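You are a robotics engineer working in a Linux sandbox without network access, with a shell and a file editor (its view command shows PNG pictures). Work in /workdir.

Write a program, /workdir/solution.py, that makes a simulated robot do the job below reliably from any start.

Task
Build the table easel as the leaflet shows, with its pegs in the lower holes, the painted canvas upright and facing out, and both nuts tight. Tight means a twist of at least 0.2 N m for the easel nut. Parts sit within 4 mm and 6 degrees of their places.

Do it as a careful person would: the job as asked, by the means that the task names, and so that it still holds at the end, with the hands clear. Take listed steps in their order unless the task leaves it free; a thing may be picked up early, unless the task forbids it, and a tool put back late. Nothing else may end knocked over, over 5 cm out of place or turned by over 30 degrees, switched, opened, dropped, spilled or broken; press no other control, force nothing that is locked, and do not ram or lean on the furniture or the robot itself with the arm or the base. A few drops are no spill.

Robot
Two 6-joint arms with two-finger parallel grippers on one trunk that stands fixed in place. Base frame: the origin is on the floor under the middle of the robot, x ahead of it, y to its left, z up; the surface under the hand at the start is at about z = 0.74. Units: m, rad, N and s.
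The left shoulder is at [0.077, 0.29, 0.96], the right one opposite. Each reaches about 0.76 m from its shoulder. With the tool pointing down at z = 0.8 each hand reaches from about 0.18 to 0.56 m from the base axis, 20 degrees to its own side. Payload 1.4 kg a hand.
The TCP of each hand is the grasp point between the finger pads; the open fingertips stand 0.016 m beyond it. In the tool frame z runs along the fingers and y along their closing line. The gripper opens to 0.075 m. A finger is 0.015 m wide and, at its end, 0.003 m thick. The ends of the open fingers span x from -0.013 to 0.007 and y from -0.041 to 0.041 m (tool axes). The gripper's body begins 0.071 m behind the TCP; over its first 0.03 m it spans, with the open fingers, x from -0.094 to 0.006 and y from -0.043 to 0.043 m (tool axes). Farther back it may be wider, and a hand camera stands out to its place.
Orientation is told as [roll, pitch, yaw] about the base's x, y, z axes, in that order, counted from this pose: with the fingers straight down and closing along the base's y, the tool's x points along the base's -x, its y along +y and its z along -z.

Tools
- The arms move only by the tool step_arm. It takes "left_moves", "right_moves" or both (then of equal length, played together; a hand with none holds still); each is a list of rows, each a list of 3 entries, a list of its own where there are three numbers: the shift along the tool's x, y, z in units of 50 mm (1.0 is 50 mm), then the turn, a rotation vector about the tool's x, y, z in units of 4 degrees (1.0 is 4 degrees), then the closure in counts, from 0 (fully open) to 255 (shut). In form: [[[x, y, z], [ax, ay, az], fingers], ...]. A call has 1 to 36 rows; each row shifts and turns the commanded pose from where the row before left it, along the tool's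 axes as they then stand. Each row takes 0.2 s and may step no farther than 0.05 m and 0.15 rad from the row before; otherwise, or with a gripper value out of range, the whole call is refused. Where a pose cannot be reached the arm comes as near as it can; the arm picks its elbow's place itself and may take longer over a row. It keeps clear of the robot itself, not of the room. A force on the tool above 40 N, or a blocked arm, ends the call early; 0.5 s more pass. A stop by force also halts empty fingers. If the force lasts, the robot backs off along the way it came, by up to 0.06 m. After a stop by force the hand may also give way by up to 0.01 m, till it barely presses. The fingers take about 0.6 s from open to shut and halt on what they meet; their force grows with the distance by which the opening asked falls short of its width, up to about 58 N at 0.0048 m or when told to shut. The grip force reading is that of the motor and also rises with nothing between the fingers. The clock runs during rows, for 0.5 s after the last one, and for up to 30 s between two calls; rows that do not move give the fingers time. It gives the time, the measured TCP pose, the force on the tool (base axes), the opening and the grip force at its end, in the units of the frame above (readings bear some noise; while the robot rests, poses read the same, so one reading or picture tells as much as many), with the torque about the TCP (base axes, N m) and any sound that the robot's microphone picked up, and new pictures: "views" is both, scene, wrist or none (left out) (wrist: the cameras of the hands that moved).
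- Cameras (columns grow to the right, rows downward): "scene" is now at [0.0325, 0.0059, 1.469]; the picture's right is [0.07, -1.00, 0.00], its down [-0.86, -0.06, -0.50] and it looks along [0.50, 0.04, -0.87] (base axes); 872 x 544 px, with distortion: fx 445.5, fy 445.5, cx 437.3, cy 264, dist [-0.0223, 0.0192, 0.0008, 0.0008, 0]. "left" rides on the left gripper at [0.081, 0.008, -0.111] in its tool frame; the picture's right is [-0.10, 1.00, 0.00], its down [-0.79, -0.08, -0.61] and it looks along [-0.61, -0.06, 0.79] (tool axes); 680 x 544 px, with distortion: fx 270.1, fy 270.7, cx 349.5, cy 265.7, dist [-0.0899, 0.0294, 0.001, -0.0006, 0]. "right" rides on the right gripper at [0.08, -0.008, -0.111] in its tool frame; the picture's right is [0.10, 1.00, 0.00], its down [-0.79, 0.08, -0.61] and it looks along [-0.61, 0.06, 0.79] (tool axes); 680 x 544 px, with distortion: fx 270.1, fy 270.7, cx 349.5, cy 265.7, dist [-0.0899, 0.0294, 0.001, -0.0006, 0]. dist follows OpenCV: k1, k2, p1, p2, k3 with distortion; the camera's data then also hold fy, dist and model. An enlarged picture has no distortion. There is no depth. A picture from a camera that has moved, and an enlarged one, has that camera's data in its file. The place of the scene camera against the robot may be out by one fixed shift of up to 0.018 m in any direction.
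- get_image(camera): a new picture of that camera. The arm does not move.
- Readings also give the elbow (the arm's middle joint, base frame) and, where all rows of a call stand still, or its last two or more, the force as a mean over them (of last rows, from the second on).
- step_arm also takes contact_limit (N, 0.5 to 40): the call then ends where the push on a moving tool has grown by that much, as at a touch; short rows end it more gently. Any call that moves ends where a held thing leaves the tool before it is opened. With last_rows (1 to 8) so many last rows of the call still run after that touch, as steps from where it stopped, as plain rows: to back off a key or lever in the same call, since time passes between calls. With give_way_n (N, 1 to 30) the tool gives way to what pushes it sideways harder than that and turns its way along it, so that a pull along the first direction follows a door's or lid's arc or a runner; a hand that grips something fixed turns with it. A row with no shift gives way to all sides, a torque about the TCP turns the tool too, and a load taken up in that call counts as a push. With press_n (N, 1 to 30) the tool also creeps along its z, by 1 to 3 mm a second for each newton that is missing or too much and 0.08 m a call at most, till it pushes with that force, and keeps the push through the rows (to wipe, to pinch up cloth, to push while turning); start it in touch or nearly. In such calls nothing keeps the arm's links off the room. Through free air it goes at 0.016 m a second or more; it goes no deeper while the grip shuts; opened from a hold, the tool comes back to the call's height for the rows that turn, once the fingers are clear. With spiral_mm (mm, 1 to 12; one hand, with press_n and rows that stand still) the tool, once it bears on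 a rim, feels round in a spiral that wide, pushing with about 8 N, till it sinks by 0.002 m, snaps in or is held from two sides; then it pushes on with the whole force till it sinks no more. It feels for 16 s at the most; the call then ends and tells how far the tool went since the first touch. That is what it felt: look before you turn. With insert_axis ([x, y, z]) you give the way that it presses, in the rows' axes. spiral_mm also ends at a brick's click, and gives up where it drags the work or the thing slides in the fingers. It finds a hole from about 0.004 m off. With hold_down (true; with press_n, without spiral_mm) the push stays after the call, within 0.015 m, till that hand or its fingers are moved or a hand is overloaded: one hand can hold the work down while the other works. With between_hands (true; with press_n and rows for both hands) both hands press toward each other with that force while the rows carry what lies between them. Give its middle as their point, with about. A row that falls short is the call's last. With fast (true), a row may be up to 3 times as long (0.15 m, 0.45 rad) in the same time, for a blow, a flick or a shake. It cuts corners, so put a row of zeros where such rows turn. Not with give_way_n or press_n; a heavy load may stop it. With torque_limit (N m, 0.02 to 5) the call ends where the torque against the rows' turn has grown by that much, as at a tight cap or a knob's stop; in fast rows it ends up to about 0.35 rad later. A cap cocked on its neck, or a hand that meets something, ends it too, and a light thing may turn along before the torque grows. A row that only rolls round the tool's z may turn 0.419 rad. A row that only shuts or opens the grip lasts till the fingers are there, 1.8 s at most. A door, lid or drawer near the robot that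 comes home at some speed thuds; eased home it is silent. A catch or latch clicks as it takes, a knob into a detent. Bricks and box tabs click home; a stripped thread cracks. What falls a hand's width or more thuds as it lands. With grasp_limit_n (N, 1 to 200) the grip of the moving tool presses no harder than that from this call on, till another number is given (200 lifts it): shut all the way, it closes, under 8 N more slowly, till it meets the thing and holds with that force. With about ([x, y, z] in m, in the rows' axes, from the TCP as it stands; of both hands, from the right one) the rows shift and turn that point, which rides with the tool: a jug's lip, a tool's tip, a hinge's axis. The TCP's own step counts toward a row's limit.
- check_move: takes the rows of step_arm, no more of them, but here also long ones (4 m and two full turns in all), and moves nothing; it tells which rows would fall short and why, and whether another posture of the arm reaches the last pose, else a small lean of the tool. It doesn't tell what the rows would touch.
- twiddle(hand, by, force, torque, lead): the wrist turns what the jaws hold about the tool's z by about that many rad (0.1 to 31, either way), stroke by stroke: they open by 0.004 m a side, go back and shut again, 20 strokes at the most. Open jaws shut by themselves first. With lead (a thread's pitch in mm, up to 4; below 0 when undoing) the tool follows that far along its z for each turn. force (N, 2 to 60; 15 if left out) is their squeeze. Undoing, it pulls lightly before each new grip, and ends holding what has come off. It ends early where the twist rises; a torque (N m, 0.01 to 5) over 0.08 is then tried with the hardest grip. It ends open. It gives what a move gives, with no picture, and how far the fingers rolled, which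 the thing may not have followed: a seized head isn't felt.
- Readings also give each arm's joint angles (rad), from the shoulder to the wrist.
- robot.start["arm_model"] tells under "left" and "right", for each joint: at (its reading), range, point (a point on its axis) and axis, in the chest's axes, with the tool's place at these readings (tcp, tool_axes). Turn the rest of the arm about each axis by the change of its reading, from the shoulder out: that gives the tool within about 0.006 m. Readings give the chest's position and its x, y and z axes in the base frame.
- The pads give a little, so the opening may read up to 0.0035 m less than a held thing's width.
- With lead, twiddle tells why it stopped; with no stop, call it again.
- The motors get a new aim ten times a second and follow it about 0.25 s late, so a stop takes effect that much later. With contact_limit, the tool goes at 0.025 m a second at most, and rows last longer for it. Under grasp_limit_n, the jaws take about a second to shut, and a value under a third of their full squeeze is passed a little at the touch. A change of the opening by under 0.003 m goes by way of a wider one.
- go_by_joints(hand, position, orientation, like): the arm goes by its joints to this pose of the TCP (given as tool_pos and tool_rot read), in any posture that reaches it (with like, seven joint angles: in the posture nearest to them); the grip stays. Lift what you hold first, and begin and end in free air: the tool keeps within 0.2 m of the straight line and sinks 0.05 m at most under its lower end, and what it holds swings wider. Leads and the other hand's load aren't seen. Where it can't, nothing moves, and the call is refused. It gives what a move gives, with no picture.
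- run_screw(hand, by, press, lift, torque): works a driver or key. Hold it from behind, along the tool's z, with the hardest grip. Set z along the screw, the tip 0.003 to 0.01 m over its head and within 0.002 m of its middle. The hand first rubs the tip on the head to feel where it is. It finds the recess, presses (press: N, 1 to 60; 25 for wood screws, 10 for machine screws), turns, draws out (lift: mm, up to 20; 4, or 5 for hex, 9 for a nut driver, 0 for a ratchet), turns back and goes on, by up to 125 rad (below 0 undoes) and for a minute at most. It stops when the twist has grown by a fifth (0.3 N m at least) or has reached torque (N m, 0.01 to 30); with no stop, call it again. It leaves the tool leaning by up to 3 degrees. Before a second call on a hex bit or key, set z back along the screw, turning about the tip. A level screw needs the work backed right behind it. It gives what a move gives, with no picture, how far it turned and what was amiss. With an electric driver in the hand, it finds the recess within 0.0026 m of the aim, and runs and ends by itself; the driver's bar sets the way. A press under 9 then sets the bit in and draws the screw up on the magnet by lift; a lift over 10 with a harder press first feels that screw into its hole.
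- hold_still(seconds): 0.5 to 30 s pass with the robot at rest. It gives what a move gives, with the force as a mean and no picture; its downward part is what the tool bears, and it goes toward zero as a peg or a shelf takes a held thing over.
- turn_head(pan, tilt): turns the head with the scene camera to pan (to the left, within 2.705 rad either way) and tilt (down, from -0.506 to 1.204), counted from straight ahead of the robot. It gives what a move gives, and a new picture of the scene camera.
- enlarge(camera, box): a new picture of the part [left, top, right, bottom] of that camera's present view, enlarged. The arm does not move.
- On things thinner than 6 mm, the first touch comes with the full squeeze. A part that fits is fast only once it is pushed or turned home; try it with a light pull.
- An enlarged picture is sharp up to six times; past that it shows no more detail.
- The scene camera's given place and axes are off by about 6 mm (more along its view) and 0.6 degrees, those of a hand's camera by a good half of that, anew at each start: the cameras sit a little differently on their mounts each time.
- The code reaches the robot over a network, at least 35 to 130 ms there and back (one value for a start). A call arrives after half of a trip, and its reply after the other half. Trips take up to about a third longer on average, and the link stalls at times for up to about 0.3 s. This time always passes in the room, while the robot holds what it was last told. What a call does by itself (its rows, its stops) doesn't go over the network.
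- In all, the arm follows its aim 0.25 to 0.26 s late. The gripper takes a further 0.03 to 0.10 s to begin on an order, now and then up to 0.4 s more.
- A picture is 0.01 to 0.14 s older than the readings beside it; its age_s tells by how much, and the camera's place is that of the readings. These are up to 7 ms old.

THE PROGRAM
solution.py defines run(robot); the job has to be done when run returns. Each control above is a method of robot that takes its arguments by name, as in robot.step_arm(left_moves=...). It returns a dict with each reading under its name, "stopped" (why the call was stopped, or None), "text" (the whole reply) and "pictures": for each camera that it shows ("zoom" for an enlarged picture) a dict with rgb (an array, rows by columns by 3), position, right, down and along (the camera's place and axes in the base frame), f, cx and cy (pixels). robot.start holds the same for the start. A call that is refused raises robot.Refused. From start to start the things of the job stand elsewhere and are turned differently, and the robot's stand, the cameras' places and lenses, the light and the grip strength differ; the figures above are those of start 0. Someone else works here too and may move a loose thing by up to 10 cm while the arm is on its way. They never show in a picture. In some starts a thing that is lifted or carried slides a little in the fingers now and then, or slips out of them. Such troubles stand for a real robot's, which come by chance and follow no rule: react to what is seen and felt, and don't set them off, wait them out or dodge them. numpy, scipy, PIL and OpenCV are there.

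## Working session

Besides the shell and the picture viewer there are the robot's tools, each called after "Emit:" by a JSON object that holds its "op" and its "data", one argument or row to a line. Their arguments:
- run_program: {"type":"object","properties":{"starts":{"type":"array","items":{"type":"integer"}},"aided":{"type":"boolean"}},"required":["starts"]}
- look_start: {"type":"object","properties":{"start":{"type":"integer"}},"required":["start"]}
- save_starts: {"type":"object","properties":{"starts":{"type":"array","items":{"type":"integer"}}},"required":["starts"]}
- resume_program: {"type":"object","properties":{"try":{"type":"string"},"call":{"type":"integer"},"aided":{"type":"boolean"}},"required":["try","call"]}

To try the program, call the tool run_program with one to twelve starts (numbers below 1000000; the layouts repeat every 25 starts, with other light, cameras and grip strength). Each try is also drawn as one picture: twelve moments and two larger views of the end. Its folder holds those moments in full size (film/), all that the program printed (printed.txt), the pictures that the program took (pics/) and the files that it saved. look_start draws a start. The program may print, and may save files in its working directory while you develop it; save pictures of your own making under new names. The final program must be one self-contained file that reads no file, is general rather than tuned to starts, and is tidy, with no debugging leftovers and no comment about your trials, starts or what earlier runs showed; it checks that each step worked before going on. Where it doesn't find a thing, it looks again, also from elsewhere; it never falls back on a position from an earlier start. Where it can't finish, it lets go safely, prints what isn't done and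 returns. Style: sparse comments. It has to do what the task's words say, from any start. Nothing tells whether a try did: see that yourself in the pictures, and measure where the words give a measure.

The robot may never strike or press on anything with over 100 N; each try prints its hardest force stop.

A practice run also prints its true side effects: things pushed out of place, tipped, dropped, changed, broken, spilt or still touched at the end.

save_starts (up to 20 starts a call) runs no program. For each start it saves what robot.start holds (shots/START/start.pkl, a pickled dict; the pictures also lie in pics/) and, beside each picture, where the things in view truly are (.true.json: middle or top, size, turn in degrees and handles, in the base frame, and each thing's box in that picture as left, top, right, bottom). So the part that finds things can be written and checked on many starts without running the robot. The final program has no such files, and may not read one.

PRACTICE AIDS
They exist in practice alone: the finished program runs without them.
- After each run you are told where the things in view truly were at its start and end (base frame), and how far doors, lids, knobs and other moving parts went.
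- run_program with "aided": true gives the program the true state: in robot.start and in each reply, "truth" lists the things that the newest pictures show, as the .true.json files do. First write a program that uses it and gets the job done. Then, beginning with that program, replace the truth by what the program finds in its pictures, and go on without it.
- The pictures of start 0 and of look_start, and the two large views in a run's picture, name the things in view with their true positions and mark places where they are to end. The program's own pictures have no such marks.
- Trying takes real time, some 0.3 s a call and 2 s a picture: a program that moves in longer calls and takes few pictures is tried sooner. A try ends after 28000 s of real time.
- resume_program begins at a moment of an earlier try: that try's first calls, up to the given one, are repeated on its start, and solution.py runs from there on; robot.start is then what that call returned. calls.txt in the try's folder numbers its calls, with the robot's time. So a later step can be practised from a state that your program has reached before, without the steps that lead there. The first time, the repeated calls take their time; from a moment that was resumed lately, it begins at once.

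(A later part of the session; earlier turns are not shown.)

Emit:
{"op": "run_program", "data": {
  "starts": [1]
}}

```text
start 1: the program ran to its end; ended at 72 s after 86 calls; force stops 0; side effects: none; picture: runs/004_start1/film.png
truly, at the start (base frame, m): easel cross rail middle [0.513, 0.002, 0.749], turned 133.0 degrees; easel foot middle [0.448, -0.174, 0.772], turned -55.0 degrees; easel upright middle [0.355, 0.325, 0.76], turned 0.0 degrees; ledge peg middle [0.344, -0.276, 0.752], turned -89.0 degrees; easel foot middle [0.68, -0.095, 0.766], turned -158.0 degrees; easel upright middle [0.405, 0.325, 0.76], turned 0.0 degrees; ledge peg middle [0.345, -0.331, 0.752], turned -89.0 degrees; easel ledge middle [0.588, 0.329, 0.764], turned -23.0 degrees; painted canvas middle [0.575, -0.243, 0.81], turned -89.0 degrees; easel head rail middle [0.39, 0.135, 0.747], turned -179.0 degrees; easel nut middle [0.511, -0.437, 0.747], turned -73.0 degrees; easel nut middle [0.595, -0.115, 0.75], turned -139.0 degrees; canvas board middle [0.457, -0.245, 0.758], turned -89.0 degrees; upright board middle [0.48, 0.325, 0.747], turned -90.0 degrees
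truly, at the end (base frame, m): easel cross rail middle [0.513, 0.002, 0.749], turned 133.0 degrees; easel foot middle [0.448, -0.174, 0.772], turned -55.0 degrees; easel upright middle [0.355, 0.325, 0.76], turned 0.0 degrees; ledge peg middle [0.344, -0.276, 0.752], turned -89.0 degrees; easel foot middle [0.68, -0.095, 0.766], turned -158.0 degrees; easel upright middle [0.405, 0.325, 0.76], turned 0.0 degrees; ledge peg middle [0.345, -0.331, 0.752], turned -89.0 degrees; easel ledge middle [0.588, 0.329, 0.764], turned -23.0 degrees; painted canvas middle [0.575, -0.243, 0.81], turned -89.0 degrees; easel head rail middle [0.39, 0.135, 0.747], turned -179.0 degrees; easel nut middle [0.511, -0.437, 0.747], turned -73.0 degrees; easel nut middle [0.595, -0.115, 0.75], turned -139.0 degrees; upright board middle [0.48, 0.325, 0.747], turned -90.0 degrees; canvas board middle [0.457, -0.245, 0.758], turned -89.0 degrees
35, 0.8792] [0.04, 0.051, 0.005] [1.8, -0.3, -0.1] [-0.021, 0.34, 0.0, 1.845, 1.009, 1.611, -0.016] None
(0, 0, 0)(0, -1, 0) 0.83s 58.1 [0.347, 0.3132, 0.879] [0.042, 0.03, 0.004] [3.0, -0.3, 0.6] [-0.019, 0.323, 0.0, 1.864, 0.984, 1.613, -0.016] None
(0, 0, 0)(0, -1, 0) 0.81s 58.9 [0.3466, 0.3131, 0.8794] [0.042, 0.016, 0.003] [2.1, 1.4, 0.0] [-0.019, 0.307, 0.0, 1.881, 0.969, 1.613, -0.016] None
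(0, 0, 0)(0, -1, 0) 0.74s 59.6 [0.3461, 0.3131, 0.8797] [0.042, 0.0, 0.003] [1.1, 0.4, 0.0] [-0.019, 0.291, 0.0, 1.897, 0.953, 1.613, -0.016] None
(0, 0, 0)(0, -1, 0) 0.84s 60.4 [0.3462, 0.3131, 0.8791] [0.042, -0.017, 0.003] [1.7, 1.2, -0.4] [-0.019, 0.276, 0.0, 1.918, 0.93, 1.613, -0.016] None
(0, 0, 0)(0, 0, 1) 1.64s 61.2 [0.3462, 0.3132, 0.8793] [0.042, -0.021, -0.005] [2.1, 0.3, 0.7] [-0.019, 0.272, 0.0, 1.922, 0.927, 1.613, -0.023] None
(0, 0, 0)(0, 0, 1) 0.65s 62.0 [0.3462, 0.3133, 0.8792] [0.042, -0.021, -0.019] [0.7, 0.4, -0.2] [-0.017, 0.272, 0.0, 1.922, 0.927, 1.613, -0.037] None
(0, 0, 0)(0, 0, 1) 0.69s 62.8 [0.3462, 0.3135, 0.8793] [0.044, -0.019, -0.04] [1.2, -0.5, -0.1] [-0.014, 0.272, 0.0, 1.922, 0.927, 1.613, -0.054] None
(0, 0, 0)(0, 0, 1) 0.66s 63.5 [0.3462, 0.3136, 0.8793] [0.044, -0.019, -0.054] [1.3, -0.8, -0.1] [-0.014, 0.272, 0.0, 1.922, 0.927, 1.613, -0.066] None
(0, 0, 0)(0, 0, -1) 0.64s 64.3 [0.3462, 0.3136, 0.8793] [0.044, -0.019, -0.052] [0.8, 0.7, -0.6] [-0.014, 0.272, 0.0, 1.922, 0.927, 1.613, -0.065] None
(0, 0, 0)(0, 0, -1) 0.81s 65.1 [0.3461, 0.3133, 0.8794] [0.044, -0.019, -0.04] [0.4, -0.3, -1.1] [-0.014, 0.272, 0.0, 1.922, 0.927, 1.613, -0.054] None
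(0, 0, 0)(0, 0, -1) 0.53s 65.9 [0.3462, 0.313, 0.8793] [0.042, -0.021, -0.023] [0.0, 0.1, -1.1] [-0.016, 0.272, 0.0, 1.922, 0.927, 1.613, -0.038] None
(0, 0, 0)(0, 0, -1) 1.50s 66.6 [0.346, 0.3125, 0.8792] [0.042, -0.021, -0.005] [0.1, 0.7, -0.6] [-0.016, 0.272, 0.0, 1.922, 0.927, 1.613, -0.021] None
(0, 0, 0)(0, 0, -1) 0.51s 67.4 [0.3459, 0.3118, 0.8794] [0.042, -0.021, 0.014] [0.4, 0.1, 0.5] [-0.016, 0.272, 0.0, 1.922, 0.927, 1.613, -0.002] None
(0, 0, 0)(0, 0, -1) 0.51s 68.2 [0.3459, 0.3121, 0.8794] [0.042, -0.023, 0.028] [0.7, 0.1, 0.0] [-0.019, 0.272, 0.0, 1.922, 0.927, 1.613, 0.009] None
hold 71.8 [0.3459, 0.3119, 0.8795] [0.042, -0.023, 0.028] [1.1, 0.4, 0.3] [-0.019, 0.272, 0.0, 1.922, 0.927, 1.613, 0.009] None
left hand would fall short: row 1 (row 1: joint 4 at its end (1 is at the shoulder); short by 0.217 m and 0.0 rad; no clear posture reaches the last pose from here)
```

```bash
cd /workdir; head -42 runs/004_start1/printed.txt | cut -c1-400 | grep -v '^right_\|^left_\|^chest\|^head'; sed -n '43,85p' runs/004_start1/printed.txt | cut -d']' -f1-3 
```

```text
/workdir/runs/004_start1 ['.link', 'solution.py', 'printed.txt', 'pics'] True 2
start 0.0 [0.2926, 0.4155, 0.9574] [0.008, 0.003, 0.004] [-0.2, -1.3, -0.2] [-0.391, 0.11, 0.0, 1.801, 1.232, 1.58, -0.387] None
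(0, 0, 0)(0, 0, 0) 0.90s 0.8 [0.2929, 0.4152, 0.9574] [0.008, 0.003, 0.004] [-0.3, -0.5, -0.7] [-0.391, 0.11, 0.0, 1.801, 1.232, 1.58, -0.387] None
time_s: 0.8
left joints allow a turn about the tool's z of: [1.745, -2.618]
dict_keys(['stopped', 'text', 'time_s', 'left_tool_pos', 'left_tool_rot', 'left_wrist_force', 'left_mean force', 'left_moment', 'left_gripper_width', 'left_grasp_force', 'left_joint angles', 'left_elbow', 'right_tool_pos', 'right_tool_rot', 'right_wrist_force', 'right_mean force', 'right_moment', 'right_gripper_width', 'right_grasp_force', 'right_joint angles', 'right_elbow', "left joints allow a 
(-50, 0, 0)(0, 0, 0) 0.97s 1.9 [0.3413, 0.4167, 0.9573] [0.009, -0.002, 0.002] [-2.9, -0.4, -1.4] [-0.34, 0.279, 0.0, 1.595, 1.264, 1.58, -0.339] None
(0, 0, 0)(0, 0, 0) 0.74s 2.7 [0.3415, 0.4167, 0.9573] [0.009, -0.002, 0.002] [-2.6, 0.0, -1.4] [-0.34, 0.279, 0.0, 1.595, 1.262, 1.58, -0.339] None
(0, -100, 0)(0, 0, 0) 1.63s 4.3 [0.3437, 0.3175, 0.9537] [0.004, 0.012, 0.002] [1.1, 1.1, 0.3] [-0.052, 0.229, 0.0, 1.676, 1.248, 1.576, -0.049] None
(0, 0, 0)(0, 0, 0) 1.20s 5.5 [0.3436, 0.3166, 0.9538] [0.004, 0.012, 0.002] [0.6, 0.8, 0.4] [-0.049, 0.229, 0.0, 1.676, 1.25, 1.576, -0.047] None
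(0, 0, 80)(0, 0, 0) 2.41s 7.1 [0.3447, 0.3168, 0.8811] [0.005, -0.009, 0.002] [0.0, 0.7, 0.3] [-0.049, 0.276, 0.0, 1.909, 0.946, 1.576, -0.047] None
(0, 0, 0)(0, 0, 0) 0.74s 7.8 [0.3446, 0.3168, 0.8811] [0.005, -0.009, 0.002] [0.3, 0.1, 0.7] [-0.049, 0.276, 0.0, 1.909, 0.946, 1.576, -0.047] None
(1, 0, 0)(0, 0, 0) 0.82s 8.6 [0.3435, 0.3167, 0.8803] [0.005, -0.005, 0.002] [0.9, 1.3, 0.7] [-0.049, 0.276, 0.0, 1.913, 0.948, 1.576, -0.047] None
(1, 0, 0)(0, 0, 0) 0.80s 9.4 [0.3421, 0.3168, 0.8789] [0.005, -0.002, 0.002] [0.1, 0.4, 1.5] [-0.049, 0.276, 0.0, 1.92, 0.944, 1.576, -0.047] None
(1, 0, 0)(0, 0, 0) 0.89s 10.4 [0.3413, 0.3166, 0.8787] [0.005, 0.0, 0.002] [-0.5, 0.1, 0.6] [-0.049, 0.276, 0.0, 1.92, 0.944, 1.576, -0.047] None
(1, 0, 0)(0, 0, 0) 0.79s 11.2 [0.3392, 0.3167, 0.8773] [0.005, 0.005, 0.002] [1.2, 0.2, 1.1] [-0.051, 0.276, 0.0, 1.929, 0.942, 1.576, -0.049] None
(1, 0, 0)(0, 0, 0) 1.75s 12.0 [0.3386, 0.3163, 0.877] [0.005, 0.007, 0.002] [0.8, 0.6, 0.4] [-0.049, 0.276, 0.0, 1.93, 0.941, 1.576, -0.047] None
(1, 0, 0)(0, 0, 0) 0.66s 12.8 [0.3372, 0.3167, 0.8753] [0.003, 0.011, 0.002] [1.9, -0.2, 0.5] [-0.049, 0.276, 0.0, 1.939, 0.937, 1.576, -0.047] None
(-1, 0, 0)(0, 0, 0) 0.70s 13.6 [0.3371, 0.3167, 0.8752] [0.003, 0.011, 0.002] [0.5, -0.2, -0.2] [-0.049, 0.276, 0.0, 1.939, 0.937, 1.576, -0.047] None
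(-1, 0, 0)(0, 0, 0) 0.77s 14.3 [0.3371, 0.3166, 0.8752] [0.003, 0.011, 0.002] [-0.5, -0.1, 0.2] [-0.049, 0.276, 0.0, 1.939, 0.937, 1.576, -0.047] None
(-1, 0, 0)(0, 0, 0) 0.70s 15.1 [0.3372, 0.3165, 0.8752] [0.003, 0.011, 0.002] [-0.9, 1.2, -0.1] [-0.049, 0.276, 0.0, 1.937, 0.937, 1.576, -0.047] None
(-1, 0, 0)(0, 0, 0) 0.82s 15.9 [0.3392, 0.3164, 0.8765] [0.005, 0.005, 0.002] [-2.9, 1.2, -0.9
(-1, 0, 0)(0, 0, 0) 0.69s 16.6 [0.3401, 0.3165, 0.8768] [0.005, 0.002, 0.002] [-1.8, -0.5, -0.7
(-1, 0, 0)(0, 0, 0) 1.60s 17.4 [0.3411, 0.3167, 0.8771] [0.005, 0.0, 0.002] [-1.2, 0.1, 0.2
(-1, 0, 0)(0, 0, 0) 0.69s 18.2 [0.3422, 0.3166, 0.8769] [0.005, 0.002, 0.002] [-1.7, 0.1, -1.1
(-1, 0, 0)(0, 0, 0) 0.65s 19.0 [0.3436, 0.3167, 0.877] [0.005, 0.0, 0.002] [-1.0, -0.3, -0.4
(-1, 0, 0)(0, 0, 0) 0.69s 19.8 [0.3444, 0.3166, 0.8774] [0.006, -0.002, 0.002] [-2.5, 0.2, -0.3
(-1, 0, 0)(0, 0, 0) 0.78s 20.6 [0.3455, 0.3168, 0.8774] [0.006, 0.0, 0.002] [-0.5, 0.3, -0.3
(0, 1, 0)(0, 0, 0) 0.74s 21.3 [0.3458, 0.3172, 0.8773] [0.006, 0.0, 0.003] [-1.1, 1.0, 0.0
(0, 1, 0)(0, 0, 0) 0.69s 22.1 [0.3455, 0.3175, 0.8772] [0.006, 0.0, 0.003] [-2.0, -0.1, -0.8
(0, 1, 0)(0, 0, 0) 1.69s 22.9 [0.3456, 0.3181, 0.8772] [0.005, 0.0, 0.005] [-1.3, -0.3, 0.0
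(0, 1, 0)(0, 0, 0) 0.66s 23.6 [0.3456, 0.3183, 0.8772] [0.005, 0.0, 0.005] [-1.0, 0.4, -1.2
(0, 1, 0)(0, 0, 0) 0.70s 24.4 [0.3457, 0.3188, 0.8774] [0.005, 0.0, 0.005] [-1.8, -0.2, 0.2
(0, 1, 0)(0, 0, 0) 0.76s 25.2 [0.3456, 0.3197, 0.8774] [0.005, -0.002, 0.005] [-1.5, -0.1, -1.1
(0, -1, 0)(0, 0, 0) 0.74s 26.0 [0.3457, 0.3196, 0.8775] [0.005, -0.002, 0.005] [-0.8, -1.2, 0.0
(0, -1, 0)(0, 0, 0) 0.69s 26.7 [0.3457, 0.3194, 0.8775] [0.005, -0.002, 0.005] [-1.1, 0.7, -0.5
(0, -1, 0)(0, 0, 0) 0.80s 27.5 [0.3459, 0.3188, 0.8775] [0.005, -0.002, 0.003] [-1.2, 0.4, -0.1
(0, -1, 0)(0, 0, 0) 1.77s 28.3 [0.3462, 0.3185, 0.8771] [0.005, 0.0, 0.003] [-1.6, -0.1, -0.4
(0, -1, 0)(0, 0, 0) 0.75s 29.1 [0.3463, 0.3183, 0.8771] [0.005, 0.0, 0.002] [-1.8, 0.3, -0.1
(0, -1, 0)(0, 0, 0) 0.73s 29.8 [0.3459, 0.3178, 0.877] [0.005, 0.0, 0.002] [-1.1, 0.3, 0.1
(0, -1, 0)(0, 0, 0) 0.73s 30.6 [0.3463, 0.3165, 0.8771] [0.005, 0.0, 0.002] [-1.8, 0.4, 0.2
(0, -1, 0)(0, 0, 0) 0.74s 31.4 [0.3462, 0.3156, 0.8772] [0.005, -0.001, 0.002] [0.0, 0.8, 0.0
(0, -1, 0)(0, 0, 0) 0.73s 32.2 [0.3464, 0.3144, 0.877] [0.005, 0.0, 0.002] [-0.3, 0.0, 0.9
(0, -1, 0)(0, 0, 0) 0.77s 32.9 [0.3462, 0.3143, 0.8772] [0.005, 0.0, 0.002] [-0.4, 0.6, 0.2
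(0, 0, 1)(0, 0, 0) 1.74s 33.7 [0.3464, 0.3133, 0.877] [0.005, 0.0, 0.002] [-1.0, 0.2, 0.5
(0, 0, 1)(0, 0, 0) 0.80s 34.5 [0.3466, 0.3133, 0.8768] [0.005, -0.001, 0.002] [-1.6, 0.1, 0.6
(0, 0, 1)(0, 0, 0) 0.77s 35.3 [0.3475, 0.3135, 0.876] [0.005, -0.001, 0.002] [-0.9, 1.5, 0.6
(0, 0, 1)(0, 0, 0) 0.79s 36.0 [0.3481, 0.3131, 0.8757] [0.005, -0.005, 0.002] [-0.3, 1.0, 0.7
(0, 0, 1)(0, 0, 0) 0.81s 36.8 [0.3484, 0.3131, 0.8756] [0.005, -0.007, 0.001] [-0.6, -0.2, 0.1
(0, 0, -1)(0, 0, 0) 0.77s 37.6 [0.3483, 0.3131, 0.8756] [0.005, -0.005, 0.002] [-0.7, 0.4, 0.4
(0, 0, -1)(0, 0, 0) 0.82s 38.4 [0.3481, 0.3131, 0.8757] [0.005, -0.005, 0.002] [-0.1, 0.3, 0.4
(0, 0, -1)(0, 0, 0) 1.96s 39.2 [0.3479, 0.3133, 0.8758] [0.005, -0.005, 0.002] [-0.1, 0.3, -0.2
(0, 0, -1)(0, 0, 0) 0.78s 39.9 [0.3475, 0.3134, 0.8759] [0.005, -0.002, 0.002] [-0.8, 0.1, 1.5
(0, 0, -1)(0, 0, 0) 0.75s 40.7 [0.3466, 0.313, 0.8762] [0.005, 0.002, 0.002] [-0.5, 0.6, -1.0
(0, 0, -1)(0, 0, 0) 0.78s 41.5 [0.3453, 0.313, 0.8765] [0.005, 0.005, 0.002] [-0.8, 0.3, -0.4
(0, 0, -1)(0, 0, 0) 0.76s 42.3 [0.3451, 0.313, 0.8765] [0.005, 0.007, 0.002] [-0.3, 0.6, -0.1
(0, 0, -1)(0, 0, 0) 0.85s 43.0 [0.3446, 0.3128, 0.8767] [0.006, 0.01, 0.002] [-0.1, 1.0, -0.8
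(0, 0, -1)(0, 0, 0) 0.80s 43.8 [0.3438, 0.3128, 0.8774] [0.006, 0.012, 0.002] [-0.4, 1.1, -0.6
(0, 0, -1)(0, 0, 0) 1.68s 44.6 [0.3435, 0.3125, 0.8775] [0.005, 0.014, 0.002] [-0.4, 0.4, -1.0
(0, 0, 0)(1, 0, 0) 0.80s 45.4 [0.3442, 0.313, 0.8787] [-0.002, 0.012, 0.005] [-0.1, 0.2, -0.2
(0, 0, 0)(1, 0, 0) 0.77s 46.1 [0.3445, 0.3114, 0.8789] [-0.019, 0.012, 0.005] [0.2, -1.0, -0.1
(0, 0, 0)(1, 0, 0) 0.83s 46.9 [0.3444, 0.311, 0.879] [-0.039, 0.012, 0.009] [-0.3, -0.1, -0.4
(0, 0, 0)(1, 0, 0) 0.83s 47.7 [0.3444, 0.3117, 0.8792] [-0.058, 0.012, 0.005] [-1.2, 0.5, -0.5
(0, 0, 0)(-1, 0, 0) 0.85s 48.5 [0.3444, 0.3112, 0.8792] [-0.051, 0.013, 0.002] [0.7, 0.3, -0.8
```

```bash
cd /workdir; cat > dev/kin.py <<'E'
import math
import numpy as np
import cv2

DOWN = np.diag([-1., 1., -1.])
EX, EY, EZ = np.eye(3)


def rot(v):
    return cv2.Rodrigues(np.asarray(v, float).reshape(3))[0]


def rotvec(R):
    w = np.array([R[2, 1] - R[1, 2], R[0, 2] - R[2, 0], R[1, 0] - R[0, 1]]) / 2
    s, c = math.sqrt(w @ w), (R[0, 0] + R[1, 1] + R[2, 2] - 1) / 2
    if c < -0.99:
        return cv2.Rodrigues(np.ascontiguousarray(R))[0].ravel()
    return w * (math.atan2(s, c) / s if s > 1e-9 else 1.)


def rx(a):
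    c, s = math.cos(a), math.sin(a)
    return np.array([[1, 0, 0], [0, c, -s], [0, s, c]])


def ry(a):
    c, s = math.cos(a), math.sin(a)
    return np.array([[c, 0, s], [0, 1, 0], [-s, 0, c]])


def rz(a):
    c, s = math.cos(a), math.sin(a)
    return np.array([[c, -s, 0], [s, c, 0], [0, 0, 1]])


def pose(R=None, p=(0, 0, 0)):
    T = np.eye(4)
    if R is not None:
        T[:3, :3] = R
    T[:3, 3] = p
    return T


def shift(x=0., y=0., z=0.):
    return pose(None, (x, y, z))


def inv(T):
    return pose(T[:3, :3].T, -T[:3, :3].T @ T[:3, 3])


def apply(T, P):
    return np.asarray(P, float) @ T[:3, :3].T + T[:3, 3]


def unit(v):
    v = np.asarray(v, float)
    return v / np.linalg.norm(v)


def wrap(a):
    return (a + np.pi) % (2 * np.pi) - np.pi


def yaw_of(T):
    return math.atan2(T[1, 0], T[0, 0])


def gap(A, B):
    return np.linalg.norm(A[:3, 3] - B[:3, 3]), np.linalg.norm(rotvec(A[:3, :3].T @ B[:3, :3]))


def blend(A, B, t):
    return pose(A[:3, :3] @ rot(t * rotvec(A[:3, :3].T @ B[:3, :3])), A[:3, 3] + t * (B[:3, 3] - A[:3, 3]))


SIDE = {'left': 1, 'right': -1}
UPPER, FORE, FORE_UP, WRIST, HAND, CRANK = 0.264, 0.245, 0.06, 0.074, 0.1663, 0.044
LOW = np.array([-2.55, -1.535, -1.535, -3.106, -1.535, -2.059])
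HIGH = np.array([2.55, 2.059, 1.483, -0.035, 1.535, 2.059])


def chain(side, q):
    """Tool pose, a point on each joint's axis, and the axes."""
    R1 = rz(q[0])
    p1 = np.array([0.06, 0.3 * side, 0.92])
    p2 = p1 + R1 @ (0.02, 0, 0.04)
    R2 = R1 @ ry(q[1])
    p3 = p2 + R2[:, 2] * UPPER
    R3 = R2 @ ry(q[2])
    p4 = p3 + R3 @ (FORE, 0, FORE_UP)
    R4 = R3 @ ry(q[3])
    p5 = p4 - R4[:, 2] * WRIST
    R6 = R4 @ rx(q[4]) @ rz(q[5])
    T = pose(R6 @ DOWN, p5 - R6 @ (CRANK, 0, HAND))
    return T, np.array([p1, p2, p3, p4, p5, p5]), np.array([EZ, R1[:, 1], R1[:, 1], R1[:, 1], R4[:, 0], R6[:, 2]])


def fk(side, q):
    return chain(side, q)[0]


def jacobian(side, q):
    T, P, A = chain(side, q)
    return np.vstack([np.cross(A, T[:3, 3] - P).T, A.T])


def ik(side, T, margin=0.):
    """Elbow-up joint angles for a tool pose, or None."""
    R = T[:3, :3] @ DOWN
    w = T[:3, 3] + R @ (CRANK, 0, HAND) - (0.06, 0.3 * side, 0.96)
    q1 = math.atan2(w[1], w[0])
    M = rz(-q1) @ R
    q5 = -math.asin(max(-1., min(1., M[1, 2])))
    pitch = math.atan2(M[0, 2], M[2, 2])
    q6 = math.atan2(M[1, 0], M[1, 1])
    r = math.hypot(w[0], w[1]) - 0.02 + WRIST * math.sin(pitch)
    z = w[2] + WRIST * math.cos(pitch)
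    fore = math.hypot(FORE, FORE_UP)
    c = (r * r + z * z - UPPER ** 2 - fore ** 2) / (2 * UPPER * fore)
    if abs(c) > 1 or (margin > 0 and c > math.cos(min(0.45, 6 * margin))):
        return None
    bend = math.acos(c)
    q2 = math.atan2(r, z) - math.atan2(fore * math.sin(bend), UPPER + fore * c)
    q3 = bend - math.atan2(FORE, FORE_UP)
    q = np.array([q1, q2, q3, pitch - q2 - q3, q5, q6])
    if margin >= 0 and ((q < LOW + margin).any() or (q > HIGH - margin).any()):
        return None
    return q


def read_pose(reply, name):
    a = reply[name + '_tool_rot']
    return pose(rz(a[2]) @ ry(a[1]) @ rx(a[0]) @ DOWN, reply[name + '_tool_pos'])


def read_joints(reply, name):
    j, s = reply[name + '_joint angles'], SIDE[name]
    return np.array([-s * j[0], j[1], j[3] - np.pi / 2, j[4] - np.pi / 2, s * (j[5] - np.pi / 2), s * j[6]])


def euler_of(T):
    R = T[:3, :3] @ DOWN
    return [math.atan2(R[2, 1], R[2, 2]), -math.asin(max(-1., min(1., R[2, 0]))), math.atan2(R[1, 0], R[0, 0])]


def row_between(A, B, fingers):
    D = inv(A) @ B
    return [(D[:3, 3] / 0.05).tolist(), (rotvec(D[:3, :3]) / math.radians(4)).tolist(), int(fingers)]
E
python3 -c "
import sys;sys.path.insert(0,'dev')
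from kin import *
import pickle
np.set_printoptions(precision=4,suppress=True,linewidth=150)
for s in range(4):
  d=pickle.load(open(f'shots/{s}/start.pkl','rb'))
  for h in SIDE:
    T=read_pose(d,h);q=read_joints(d,h);print(np.array(gap(fk(SIDE[h],q),T)),ik(SIDE[h],T)-q)
for i in range(1000):
  q=np.random.uniform([-1,-.5,-1.2,-2.5,-1.3,-2],[1,1.2,1.2,-.1,1.3,2]);k=ik(1,fk(1,q))
  if k is None or abs(k-q).max()>1e-6: print('x',end='')
"
cat > solution.py <<'E'
import sys,pickle,time;sys.path.insert(0,'/workdir/dev')
from kin import *
np.set_printoptions(precision=4,suppress=True,linewidth=150)
def run(robot):
    log=[]
    cmd={}
    def rec(tag,r):
        log.append((tag,{h:cmd[h].copy() for h in cmd},{k:v for k,v in r.items() if k not in('pictures','text')}))
    def go(qs,tag):
        n=max(int(np.ceil(max(gap(fk(SIDE[h],cmd[h]),fk(SIDE[h],qs[h]))[0]/0.03,np.abs(cmd[h]-qs[h]).sum()/0.14))) for h in qs);n=max(n,1)
        mv={}
        for h in qs:
            Ts=[fk(SIDE[h],cmd[h]+(qs[h]-cmd[h])*i/n) for i in range(n+1)]
            mv[h+'_moves']=[row_between(a,b,0) for a,b in zip(Ts,Ts[1:])];cmd[h]=qs[h].copy()
        r=robot.step_arm(**mv);rec(tag,r);return r
    for k,(x,z,pit) in enumerate([(0.35,0.92,0),(0.5,0.9,0),(0.45,0.95,-0.9),(0.62,0.95,-0.6)]):
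        base={}
        for h,s in SIDE.items():
            T=pose(ry(pit)@DOWN,(x,0.25*s,z));base[h]=ik(s,T)
            if k in(0,2):
                t=time.time();r=robot.go_by_joints(hand=h,position=T[:3,3].tolist(),orientation=euler_of(T));cmd[h]=base[h].copy();print(r['time_s'],time.time()-t,r['stopped'],r['text'][-200:]);rec('gbj',r)
        go(base,'base%d'%k)
        for o in [0.015,0.03,0.045,0.04,0.035,0.03,0.025,0.02,0.015,0.01,0.005,0,-0.005,-0.01,-0.012,-0.014,-0.016,-0.018,-0.01,0,0.01,0.02,0.03,0.031,0.032,0.033,0.034,0.035]:
            go({h:base[h]+o*np.array([1,1,-1,1,1,1]) for h in base},'w%d'%k)
    pickle.dump(log,open('log.pkl','wb'))
E
```

```text
[0.0004 0.0009] [-0.0008  0.0006 -0.001   0.0011 -0.0006  0.0008]
[0.0002 0.0014] [ 0.0003  0.0011 -0.0013  0.0009  0.0008  0.0007]
[0.0003 0.0018] [ 0.0004 -0.0009 -0.0004 -0.0004 -0.0007 -0.0004]
[0.0003 0.002 ] [-0.0003  0.0007 -0.0002 -0.0009  0.0017  0.0013]
[0.0003 0.0004] [ 0.0007 -0.0004 -0.0005  0.0005 -0.0002 -0.0007]
[0.0003 0.0015] [ 0.0013 -0.0008  0.0008 -0.0011 -0.001  -0.0013]
[0.0005 0.0004] [ 0.0006 -0.0011 -0.0004  0.0011  0.0001 -0.0006]
[0.0003 0.0016] [ 0.001   0.0005  0.0001 -0.001  -0.0012 -0.0019]
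xxxxxxxxxxxxxxxxxxxxxxxxxxxxxxxxxxxxxxxx
```

Emit:
{"op": "run_program", "data": {
  "starts": [1,2,3,4]
}}

```text
start 1: the program ran to its end; ended at 105 s after 120 calls; force stops 0; side effects: none; picture: runs/005_start1/film.png
truly, at the start (base frame, m): easel cross rail middle [0.513, 0.002, 0.749], turned 133.0 degrees; easel foot middle [0.448, -0.174, 0.772], turned -55.0 degrees; easel upright middle [0.355, 0.325, 0.76], turned 0.0 degrees; ledge peg middle [0.344, -0.276, 0.752], turned -89.0 degrees; easel foot middle [0.68, -0.095, 0.766], turned -158.0 degrees; easel upright middle [0.405, 0.325, 0.76], turned 0.0 degrees; ledge peg middle [0.345, -0.331, 0.752], turned -89.0 degrees; easel ledge middle [0.588, 0.329, 0.764], turned -23.0 degrees; painted canvas middle [0.575, -0.243, 0.81], turned -89.0 degrees; easel head rail middle [0.39, 0.135, 0.747], turned -179.0 degrees; easel nut middle [0.511, -0.437, 0.747], turned -73.0 degrees; easel nut middle [0.595, -0.115, 0.75], turned -139.0 degrees; canvas board middle [0.457, -0.245, 0.758], turned -89.0 degrees; upright board middle [0.48, 0.325, 0.747], turned -90.0 degrees
truly, at the end (base frame, m): easel cross rail middle [0.513, 0.002, 0.749], turned 133.0 degrees; easel foot middle [0.448, -0.174, 0.772], turned -55.0 degrees; easel upright middle [0.355, 0.325, 0.76], turned 0.0 degrees; ledge peg middle [0.344, -0.276, 0.752], turned -89.0 degrees; easel foot middle [0.68, -0.095, 0.766], turned -158.0 degrees; easel upright middle [0.405, 0.325, 0.76], turned 0.0 degrees; ledge peg middle [0.345, -0.331, 0.752], turned -89.0 degrees; easel ledge middle [0.588, 0.329, 0.764], turned -23.0 degrees; painted canvas middle [0.575, -0.243, 0.81], turned -89.0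 degrees; easel head rail middle [0.39, 0.135, 0.747], turned -179.0 degrees; easel nut middle [0.511, -0.437, 0.747], turned -73.0 degrees; easel nut middle [0.595, -0.115, 0.75], turned -139.0 degrees; upright board middle [0.48, 0.325, 0.747], turned -90.0 degrees; canvas board middle [0.457, -0.245, 0.758], turned -89.0 degrees; table easel leaflet middle [0.878, 0.059, 0.873], turned -85.0 degrees
1.2 1.184736967086792 None 62, 1.4, 1.578, 0.199]
right_elbow: [0.1108, -0.2901, 1.2222]
chest position: [0.0, -0.0001, 0.96]
chest axes: [[1.0, -0.0001, 0.0], [0.0001, 1.0, 0.0], [0.0, 0.0, 1.0]]
head pan, tilt: [-0.054, 1.03]
2.0 0.8637962341308594 None .0, 1.744, 1.122, 1.578, 0.155]
right_elbow: [0.1479, -0.286, 1.215]
chest position: [0.0, -0.0001, 0.96]
chest axes: [[1.0, 0.0, 0.0], [0.0, 1.0, 0.0], [0.0, 0.0, 1.0]]
head pan, tilt: [-0.054, 1.03]
52.6 1.4693105220794678 None 2, 1.468, 1.545, 0.077]
right_elbow: [0.2978, -0.268, 1.1061]
chest position: [0.0, -0.0001, 0.96]
chest axes: [[1.0, 0.0001, 0.0], [-0.0001, 1.0, 0.0], [0.0, 0.0, 1.0]]
head pan, tilt: [-0.054, 1.03]
54.4 1.447044849395752 None .241, 0.089, 1.695, 0.101]
right_elbow: [0.061, -0.3, 1.2232]
chest position: [0.0, -0.0001, 0.96]
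chest axes: [[1.0, -0.0001, 0.0], [0.0001, 1.0, 0.0], [0.0, 0.0, 1.0]]
head pan, tilt: [-0.054, 1.03]

start 2: the program ran to its end; ended at 107 s after 120 calls; force stops 0; side effects: none; picture: runs/005_start2/film.png
truly, at the start (base frame, m): easel cross rail middle [0.441, 0.044, 0.749], turned 9.0 degrees; easel foot middle [0.535, -0.077, 0.766], turned 68.0 degrees; easel upright middle [0.358, 0.288, 0.76], turned 4.0 degrees; ledge peg middle [0.36, -0.295, 0.752], turned -87.0 degrees; easel foot middle [0.539, -0.387, 0.771], turned -176.0 degrees; easel upright middle [0.408, 0.291, 0.76], turned 4.0 degrees; ledge peg middle [0.363, -0.35, 0.752], turned -87.0 degrees; easel ledge middle [0.543, 0.408, 0.756], turned 167.0 degrees; painted canvas middle [0.589, -0.253, 0.81], turned -87.0 degrees; easel head rail middle [0.633, 0.219, 0.754], turned 166.0 degrees; easel nut middle [0.406, -0.063, 0.747], turned -17.0 degrees; easel nut middle [0.683, -0.228, 0.747], turned 168.0 degrees; canvas board middle [0.472, -0.259, 0.758], turned -87.0 degrees; upright board middle [0.483, 0.297, 0.747], turned -86.0 degrees
truly, at the end (base frame, m): easel cross rail middle [0.441, 0.044, 0.749], turned 9.0 degrees; easel foot middle [0.535, -0.077, 0.766], turned 68.0 degrees; easel upright middle [0.358, 0.288, 0.76], turned 4.0 degrees; ledge peg middle [0.36, -0.295, 0.752], turned -87.0 degrees; easel foot middle [0.539, -0.387, 0.771], turned -176.0 degrees; easel upright middle [0.408, 0.291, 0.76], turned 4.0 degrees; ledge peg middle [0.363, -0.35, 0.752], turned -87.0 degrees; easel ledge middle [0.543, 0.408, 0.756], turned 167.0 degrees; painted canvas middle [0.589, -0.253, 0.81], turned -87.0 degrees; easel head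 rail middle [0.633, 0.219, 0.754], turned 166.0 degrees; easel nut middle [0.406, -0.063, 0.747], turned -17.0 degrees; easel nut middle [0.683, -0.228, 0.747], turned 168.0 degrees; canvas board middle [0.472, -0.259, 0.758], turned -87.0 degrees; upright board middle [0.483, 0.297, 0.747], turned -86.0 degrees; table easel leaflet middle [0.849, 0.013, 0.873], turned -89.0 degrees
1.2 1.311349868774414 None .295, 1.578, 0.321]
right_elbow: [0.1519, -0.2691, 1.213]
chest position: [-0.0001, 0.0001, 0.96]
chest axes: [[1.0, -0.0001, 0.0], [0.0001, 1.0, 0.0], [0.0, 0.0, 1.0]]
head pan, tilt: [-0.052, 0.969]
2.1 0.7677037715911865 None 1.74, 1.122, 1.578, 0.157]
right_elbow: [0.1549, -0.285, 1.2132]
chest position: [-0.0001, 0.0001, 0.96]
chest axes: [[1.0, 0.0, 0.0], [0.0, 1.0, 0.0], [0.0, 0.0, 1.0]]
head pan, tilt: [-0.052, 0.969]
53.4 2.4457497596740723 None 1.471, 1.545, 0.07]
right_elbow: [0.297, -0.2691, 1.1069]
chest position: [-0.0001, 0.0001, 0.96]
chest axes: [[1.0, 0.0001, 0.0], [-0.0001, 1.0, 0.0], [0.0, 0.0, 1.0]]
head pan, tilt: [-0.052, 0.969]
55.2 1.8184454441070557 None  2.251, 0.066, 1.698, 0.103]
right_elbow: [0.06, -0.3001, 1.223]
chest position: [-0.0001, 0.0001, 0.96]
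chest axes: [[1.0, 0.0, 0.0], [0.0, 1.0, 0.0], [0.0, 0.0, 1.0]]
head pan, tilt: [-0.052, 0.969]

start 3: the program ran to its end; ended at 112 s after 120 calls; force stops 0; side effects: none; picture: runs/005_start3/film.png
truly, at the start (base frame, m): easel cross rail middle [0.617, 0.041, 0.749], turned -91.0 degrees; easel foot middle [0.489, -0.139, 0.772], turned -78.0 degrees; easel upright middle [0.366, 0.372, 0.76], turned 1.0 degrees; ledge peg middle [0.367, -0.224, 0.752], turned -90.0 degrees; easel foot middle [0.426, 0.093, 0.766], turned -154.0 degrees; easel upright middle [0.416, 0.373, 0.76], turned 1.0 degrees; ledge peg middle [0.367, -0.279, 0.752], turned -90.0 degrees; easel ledge middle [0.494, 0.373, 0.764], turned -89.0 degrees; painted canvas middle [0.598, -0.195, 0.81], turned -90.0 degrees; easel head rail middle [0.562, 0.298, 0.757], turned 85.0 degrees; easel nut middle [0.718, 0.041, 0.747], turned 34.0 degrees; easel nut middle [0.503, -0.252, 0.753], turned -103.0 degrees; green rag middle [0.423, -0.643, 0.758], its own corners [[0.356, -0.704, 0.743], [0.392, -0.632, 0.741], [0.453, -0.515, 0.741], [0.414, -0.69, 0.744]], 27% lying open; upright board middle [0.491, 0.373, 0.747], turned -89.0 degrees; canvas board middle [0.48, -0.195, 0.758], turned -90.0 degrees
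truly, at the end (base frame, m): easel cross rail middle [0.617, 0.041, 0.749], turned -91.0 degrees; easel foot middle [0.489, -0.139, 0.772], turned -78.0 degrees; easel upright middle [0.366, 0.372, 0.76], turned 1.0 degrees; ledge peg middle [0.367, -0.224, 0.752], turned -90.0 degrees; easel foot middle [0.426, 0.093, 0.766], turned -154.0 degrees; easel upright middle [0.416, 0.373, 0.76], turned 1.0 degrees; ledge peg middle [0.367, -0.279, 0.752], turned -90.0 degrees; easel ledge middle [0.494, 0.373, 0.764], turned -89.0 degrees; painted canvas middle [0.598, -0.195, 0.81], turned -90.0 degrees; easel head rail middle [0.562, 0.298, 0.757], turned 85.0 degrees; easel nut middle [0.718, 0.041, 0.747], turned 34.0 degrees; easel nut middle [0.503, -0.252, 0.753], turned -103.0 degrees; canvas board middle [0.48, -0.195, 0.758], turned -90.0 degrees; upright board middle [0.491, 0.373, 0.747], turned -89.0 degrees; table easel leaflet middle [0.877, 0.076, 0.873], turned -91.0 degrees
1.1 1.1441237926483154 None 0, 1.648, 1.4, 1.583, -0.618]
right_elbow: [0.0951, -0.325, 1.223]
chest position: [0.0, -0.0001, 0.9599]
chest axes: [[1.0, 0.0, 0.0], [0.0, 1.0, 0.0], [0.0, 0.0, 1.0]]
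head pan, tilt: [0.028, 1.009]
2.4 1.3271393775939941 None  1.119, 1.573, 0.147]
right_elbow: [0.148, -0.2869, 1.2151]
chest position: [0.0, -0.0001, 0.9599]
chest axes: [[1.0, 0.0001, 0.0], [-0.0001, 1.0, 0.0], [0.0, 0.0, 1.0]]
head pan, tilt: [0.028, 1.009]
56.3 1.7773780822753906 None , 1.473, 1.545, 0.075]
right_elbow: [0.297, -0.2679, 1.107]
chest position: [0.0, -0.0001, 0.9599]
chest axes: [[1.0, 0.0001, 0.0], [-0.0001, 1.0, 0.0], [0.0, 0.0, 1.0]]
head pan, tilt: [0.028, 1.009]
58.1 1.6114327907562256 None 0.089, 1.698, 0.099]
right_elbow: [0.0611, -0.2998, 1.2229]
chest position: [0.0, -0.0001, 0.9599]
chest axes: [[1.0, -0.0001, 0.0], [0.0001, 1.0, 0.0], [0.0, 0.0, 1.0]]
head pan, tilt: [0.028, 1.009]

start 4: the program ran to its end; ended at 116 s after 120 calls; force stops 0; side effects: none; picture: runs/005_start4/film.png
truly, at the start (base frame, m): easel cross rail middle [0.543, 0.031, 0.749], turned 57.0 degrees; easel foot middle [0.388, -0.153, 0.772], turned -95.0 degrees; easel upright middle [0.276, 0.332, 0.76], turned -1.0 degrees; ledge peg middle [0.313, -0.272, 0.752], turned -95.0 degrees; easel foot middle [0.383, -0.218, 0.772], turned -95.0 degrees; easel upright middle [0.326, 0.332, 0.76], turned -1.0 degrees; ledge peg middle [0.309, -0.326, 0.752], turned -95.0 degrees; easel ledge middle [0.445, 0.38, 0.764], turned 95.0 degrees; painted canvas middle [0.546, -0.261, 0.81], turned -95.0 degrees; easel head rail middle [0.582, 0.353, 0.751], turned -61.0 degrees; easel nut middle [0.489, -0.314, 0.753], turned -49.0 degrees; easel nut middle [0.429, -0.039, 0.747], turned -89.0 degrees; canvas board middle [0.428, -0.251, 0.758], turned -95.0 degrees; upright board middle [0.401, 0.331, 0.747], turned -91.0 degrees
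truly, at the end (base frame, m): easel cross rail middle [0.543, 0.031, 0.749], turned 57.0 degrees; easel foot middle [0.388, -0.153, 0.772], turned -95.0 degrees; easel upright middle [0.276, 0.332, 0.76], turned -1.0 degrees; ledge peg middle [0.313, -0.272, 0.752], turned -95.0 degrees; easel foot middle [0.383, -0.218, 0.772], turned -95.0 degrees; easel upright middle [0.326, 0.332, 0.76], turned -1.0 degrees; ledge peg middle [0.309, -0.326, 0.752], turned -95.0 degrees; easel ledge middle [0.445, 0.38, 0.764], turned 95.0 degrees; painted canvas middle [0.546, -0.261, 0.81], turned -95.0 degrees; easel head rail middle [0.582, 0.353, 0.751], turned -61.0 degrees; easel nut middle [0.489, -0.314, 0.753], turned -49.0 degrees; easel nut middle [0.429, -0.039, 0.747], turned -89.0 degrees; canvas board middle [0.428, -0.251, 0.758], turned -95.0 degrees; upright board middle [0.401, 0.331, 0.747], turned -91.0 degrees; table easel leaflet middle [0.803, 0.041, 0.873], turned -95.0 degrees
1.2 0.9974250793457031 None 9, 1.342, 1.578, 0.445]
right_elbow: [0.1031, -0.2789, 1.2229]
chest position: [0.0, 0.0002, 0.96]
chest axes: [[1.0, 0.0001, 0.0], [-0.0001, 1.0, 0.0], [0.0, 0.0, 1.0]]
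head pan, tilt: [0.066, 1.051]
2.3 1.09671950340271 None .0, 1.747, 1.119, 1.576, 0.155]
right_elbow: [0.1472, -0.2871, 1.215]
chest position: [0.0, 0.0002, 0.96]
chest axes: [[1.0, 0.0, 0.0], [0.0, 1.0, 0.0], [0.0, 0.0, 1.0]]
head pan, tilt: [0.066, 1.051]
59.2 1.8517096042633057 None 16, 1.47, 1.548, 0.073]
right_elbow: [0.2969, -0.2679, 1.1071]
chest position: [0.0, 0.0002, 0.96]
chest axes: [[1.0, 0.0001, 0.0], [-0.0001, 1.0, 0.0], [0.0, 0.0, 1.0]]
head pan, tilt: [0.066, 1.051]
61.1 2.6850411891937256 None .244, 0.087, 1.703, 0.101]
right_elbow: [0.0611, -0.3, 1.2231]
chest position: [0.0, 0.0002, 0.96]
chest axes: [[1.0, -0.0001, 0.0], [0.0001, 1.0, 0.0], [0.0, 0.0, 1.0]]
head pan, tilt: [0.066, 1.051]
```

```bash
cd /workdir; ls runs
```

```text
002_start1
003_start1
004_start1
005_start1
005_start2
005_start3
005_start4
```

```bash
cd /workdir; cat > /tmp/a.py <<'E'
import sys,pickle;sys.path.insert(0,'/workdir/dev')
from kin import *
np.set_printoptions(precision=1,suppress=True,linewidth=170,sign=' ',floatmode='fixed')
for s in (1,2,3,4):
  L=pickle.load(open(f'runs/005_start{s}/log.pkl','rb'))
  for h in SIDE:
    for k in range(4):
      W=[l for l in L if l[0]=='w%d'%k]
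      E=np.array([(l[1][h]-ik(SIDE[h],read_pose(l[2],h),-1))*1e3*[1,1,-1,1,1,1] for l in W])
      if s==1 and h=='left' and k==1:
        for l,e in zip(W,E):
          q=ik(SIDE[h],read_pose(l[2],h),-1)
          tau=jacobian(SIDE[h],q).T@np.r_[l[2][h+'_wrist_force'],l[2][h+'_moment']]
          print((l[1][h][0]-W[0][1][h][0])*1e3//1,e,tau*10*[1,1,-1,1,1,1])
      up=E[[2,22,25,27]].mean(0);dn=E[[13,15,17]].mean(0)
      print(s,h[0],k,'half',(up-dn)/2,'bias',(up+dn)/2*[1,1,-1,1,1,1])
E
python3 /tmp/a.py
```

```text
1 l 0 half [  5.0  12.9   8.6   4.7   6.1   6.3] bias [-1.1 -0.9 -1.9  0.7 -0.5 -0.2]
0.0 [ 4.2  9.7  2.1 -2.9  4.1  6.8] [ 0.5  1.9 -5.4  5.7  0.3 -0.3]
15.0 [  4.4  15.6   5.8   5.6   8.6  12.6] [ 1.8  1.2 -1.9  1.6  0.2 -0.3]
30.0 [  4.1  12.7   4.5   1.2   7.6   8.8] [  2.1   8.0 -11.7   9.9   0.7  -0.7]
25.0 [-0.3  9.6  0.6 -2.3  4.3  3.2] [ 1.2  3.8 -7.0  6.6  0.2 -0.1]
20.0 [-2.8  4.7  5.7  4.7 -1.0 -0.2] [-0.5 -4.5  6.1 -5.0  0.0  0.4]
15.0 [-4.8 -5.6 -7.7 -6.9 -2.5 -5.2] [ 0.9  0.8 -4.1  5.2  0.1 -0.0]
9.0 [-6.7 -5.2  2.1  0.4 -2.0 -6.3] [ 0.6 -1.3  2.0 -2.0  0.6 -0.1]
5.0 [ -6.8 -10.7  -3.5  -6.2  -3.9  -7.2] [ 3.2  1.8 -3.1  2.7  1.5 -0.2]
0.0 [ -5.4 -11.8   1.2  -0.7  -4.6  -6.6] [-0.6 -3.3  7.2 -7.2 -0.2  0.7]
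-6.0 [ -6.8 -15.7  -3.7  -2.8  -4.2  -4.1] [-1.9 -5.7  9.1 -8.0 -0.8  0.0]
-10.0 [ -5.8 -13.7  -0.1  -1.6  -4.8  -5.1] [ 3.8 -0.9  3.0 -3.3  1.2  0.2]
-15.0 [ -5.0 -16.6  -3.0  -5.2  -7.0  -7.0] [ 1.4 -2.5  5.8 -5.9  0.9  0.2]
-21.0 [ -4.9 -14.2  -1.3   0.4  -9.2  -9.1] [ -1.0 -10.0  14.0 -11.2   0.2   0.5]
-25.0 [ -6.2 -17.4  -1.8  -2.9  -4.2  -3.8] [ 3.3  2.1  1.8 -3.9  1.2  0.1]
-27.0 [ -6.2 -18.1  -4.9  -3.3  -6.5  -5.8] [ 4.1 -6.8  8.6 -6.4  1.5  0.1]
-29.0 [ -6.5 -17.0  -1.9  -3.1  -4.6  -3.5] [ 1.7 -5.2  7.7 -6.3  0.3  0.6]
-31.0 [ -6.5 -19.8  -5.4  -5.8  -6.6  -4.5] [-1.6 -5.6  9.5 -8.5 -0.6 -0.3]
-33.0 [-5.3 -8.2 11.2  5.3 -8.3 -4.7] [-3.2  1.0 -1.4  1.0 -1.0  0.5]
-25.0 [-2.0  1.8  8.8  4.8 -0.7  3.0] [-5.1 -0.3  3.4 -4.4 -2.0  0.3]
-15.0 [  3.7  11.9  14.0   7.8   6.5  10.3] [-0.1  2.6 -4.0  3.2 -0.2 -0.2]
-6.0 [  2.2  19.5  17.8  16.8   5.1   7.8] [-0.8 -2.5  4.4 -4.0 -0.7  0.3]
5.0 [  4.4  12.3   5.0   1.7   3.1  10.6] [-0.5 -3.2  2.7 -1.2 -0.2 -0.3]
15.0 [  6.2  18.3  15.0   9.0   2.0   4.7] [-4.4 -3.3  0.2  2.3 -1.8  0.2]
16.0 [  7.3  20.3  18.6  11.6   3.0   5.7] [ 1.5  4.2 -5.4  4.2  0.6 -0.3]
17.0 [  5.8  20.9  17.7  11.1   4.0   7.2] [-0.3  4.8 -6.0  4.4 -0.2 -0.5]
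18.0 [  4.8  21.7  18.3  12.0   5.0   9.1] [ 1.2 -1.0 -0.6  1.5  0.5 -1.0]
19.0 [  3.4  11.9   9.3   2.3   4.6   5.6] [ -3.2   8.5 -10.5   7.8  -1.1  -0.2]
20.0 [  4.1  12.8   9.8   5.0   6.3   6.9] [ 1.1 -1.9  0.5  0.8 -0.3 -0.4]
1 l 1 half [  5.4  15.3   4.7   3.5   5.5   5.7] bias [-0.6  1.1 -7.2  3.3 -0.2  1.7]
1 l 2 half [  5.1  12.2  11.7   6.7   3.1   8.4] bias [ 0.2  0.7 -3.4  1.5  1.1 -0.0]
1 l 3 half [  4.4  16.1   7.7   4.9   4.3   6.2] bias [ 0.3 -1.1 -5.4  3.8  0.5 -0.1]
1 r 0 half [ 5.1  9.8  7.9  3.6  4.0  5.8] bias [ 0.7  1.3 -3.4  1.0  2.6  0.6]
1 r 1 half [  3.7  14.2   8.1   7.2   7.0   8.6] bias [ 0.6 -2.7 -0.9  2.1  0.9 -1.3]
1 r 2 half [ 4.1  8.9  8.3  5.9  5.3  7.4] bias [-0.6  0.1 -3.8  2.2  0.3 -0.5]
1 r 3 half [  4.5  15.2   6.7   6.0   5.7   7.9] bias [ -1.8   5.5 -14.3   8.5   0.9   0.2]
2 l 0 half [ 5.1  8.9  7.8  5.2  5.5  6.8] bias [-0.9 -1.7 -0.9 -1.9 -0.2  1.5]
2 l 1 half [  4.8  13.2   3.7   2.1   7.7   6.0] bias [ -2.1   8.2 -18.5  11.2   0.1   3.3]
2 l 2 half [  4.2   8.5  11.3  10.6   7.4   7.0] bias [ 2.2 -1.0 -0.5 -0.4 -1.2  0.8]
2 l 3 half [  4.3  16.6   9.2   6.4   6.4   6.1] bias [ 1.1 -0.5 -3.3  0.6  1.2  0.1]
2 r 0 half [  4.9  11.3  10.1   6.5   6.8   5.3] bias [ 0.3  0.1 -4.3  3.0  1.3  1.5]
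2 r 1 half [  5.4  13.6   3.7   2.3   6.5   6.4] bias [ 0.8 -1.7 -5.2  2.8  1.7 -0.3]
2 r 2 half [  4.5   9.9  10.8   8.0   6.9   7.2] bias [-2.1 -2.5 -2.6  2.6  3.0  1.4]
2 r 3 half [  3.6  17.3  13.4   9.5   8.9   8.3] bias [ -1.3   3.3 -12.5   8.4   1.6  -0.7]
3 l 0 half [  4.3  10.1   9.6   8.5   7.2   7.0] bias [-2.5  1.5 -4.2  0.7  0.2  1.4]
3 l 1 half [  3.0  10.9   0.0   1.7   7.9   8.6] bias [-1.6  0.2 -1.9  1.7 -1.2  1.2]
3 l 2 half [  2.7  11.0  12.0  10.5   8.6   6.2] bias [-1.4 -1.1 -2.1  0.8  1.8  1.0]
3 l 3 half [  4.9  12.9   5.1   5.2   6.6   5.7] bias [  0.5   3.0 -10.7   6.0   0.4   0.0]
3 r 0 half [  6.1  13.0  11.1   7.9   7.7   6.3] bias [-1.0  1.3 -5.7  3.4 -1.1 -0.9]
3 r 1 half [  4.4  14.1   5.3   3.8   8.1   6.9] bias [ 0.8 -1.9 -0.6  0.1 -0.3 -0.6]
3 r 2 half [  4.7  10.6  11.3  12.7   7.0   5.8] bias [-1.1 -3.7 -3.1  2.6  0.7  0.2]
3 r 3 half [  3.8  17.8  11.0   8.6   6.4   5.8] bias [-0.6  1.5 -9.2  5.8 -0.8  0.4]
4 l 0 half [  4.7  11.7   8.3   7.1   5.8   7.2] bias [-1.6 -1.0 -2.1  0.6  1.1  0.4]
4 l 1 half [  3.8  12.0   0.6  14.0   5.9   7.1] bias [-2.0  1.6 -7.3 15.6  1.4  3.2]
4 l 2 half [  3.0  10.4  10.7   9.7   8.2   9.1] bias [-1.9 -0.8 -0.6 -2.6  2.8  0.0]
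4 l 3 half [  2.8  13.3   2.6   3.0   7.9   9.0] bias [ 0.3 -5.0  0.5  0.6  1.0  1.9]
4 r 0 half [ 4.5  9.8  8.0  5.1  8.4  6.3] bias [ 1.4 -1.2 -2.8  3.0 -1.3 -0.9]
4 r 1 half [  5.2  14.6   7.1   5.9   8.3   4.7] bias [-0.3  1.0 -7.7  3.8  2.1  1.2]
4 r 2 half [  3.7   9.2  11.6  11.7  10.0   6.8] bias [-2.8 -1.7 -1.3 -1.3  0.6  0.5]
4 r 3 half [ 4.4 11.6 -1.0  0.4  6.4  7.7] bias [ -0.9   2.7 -12.2   6.3  -0.9  -0.1]
```

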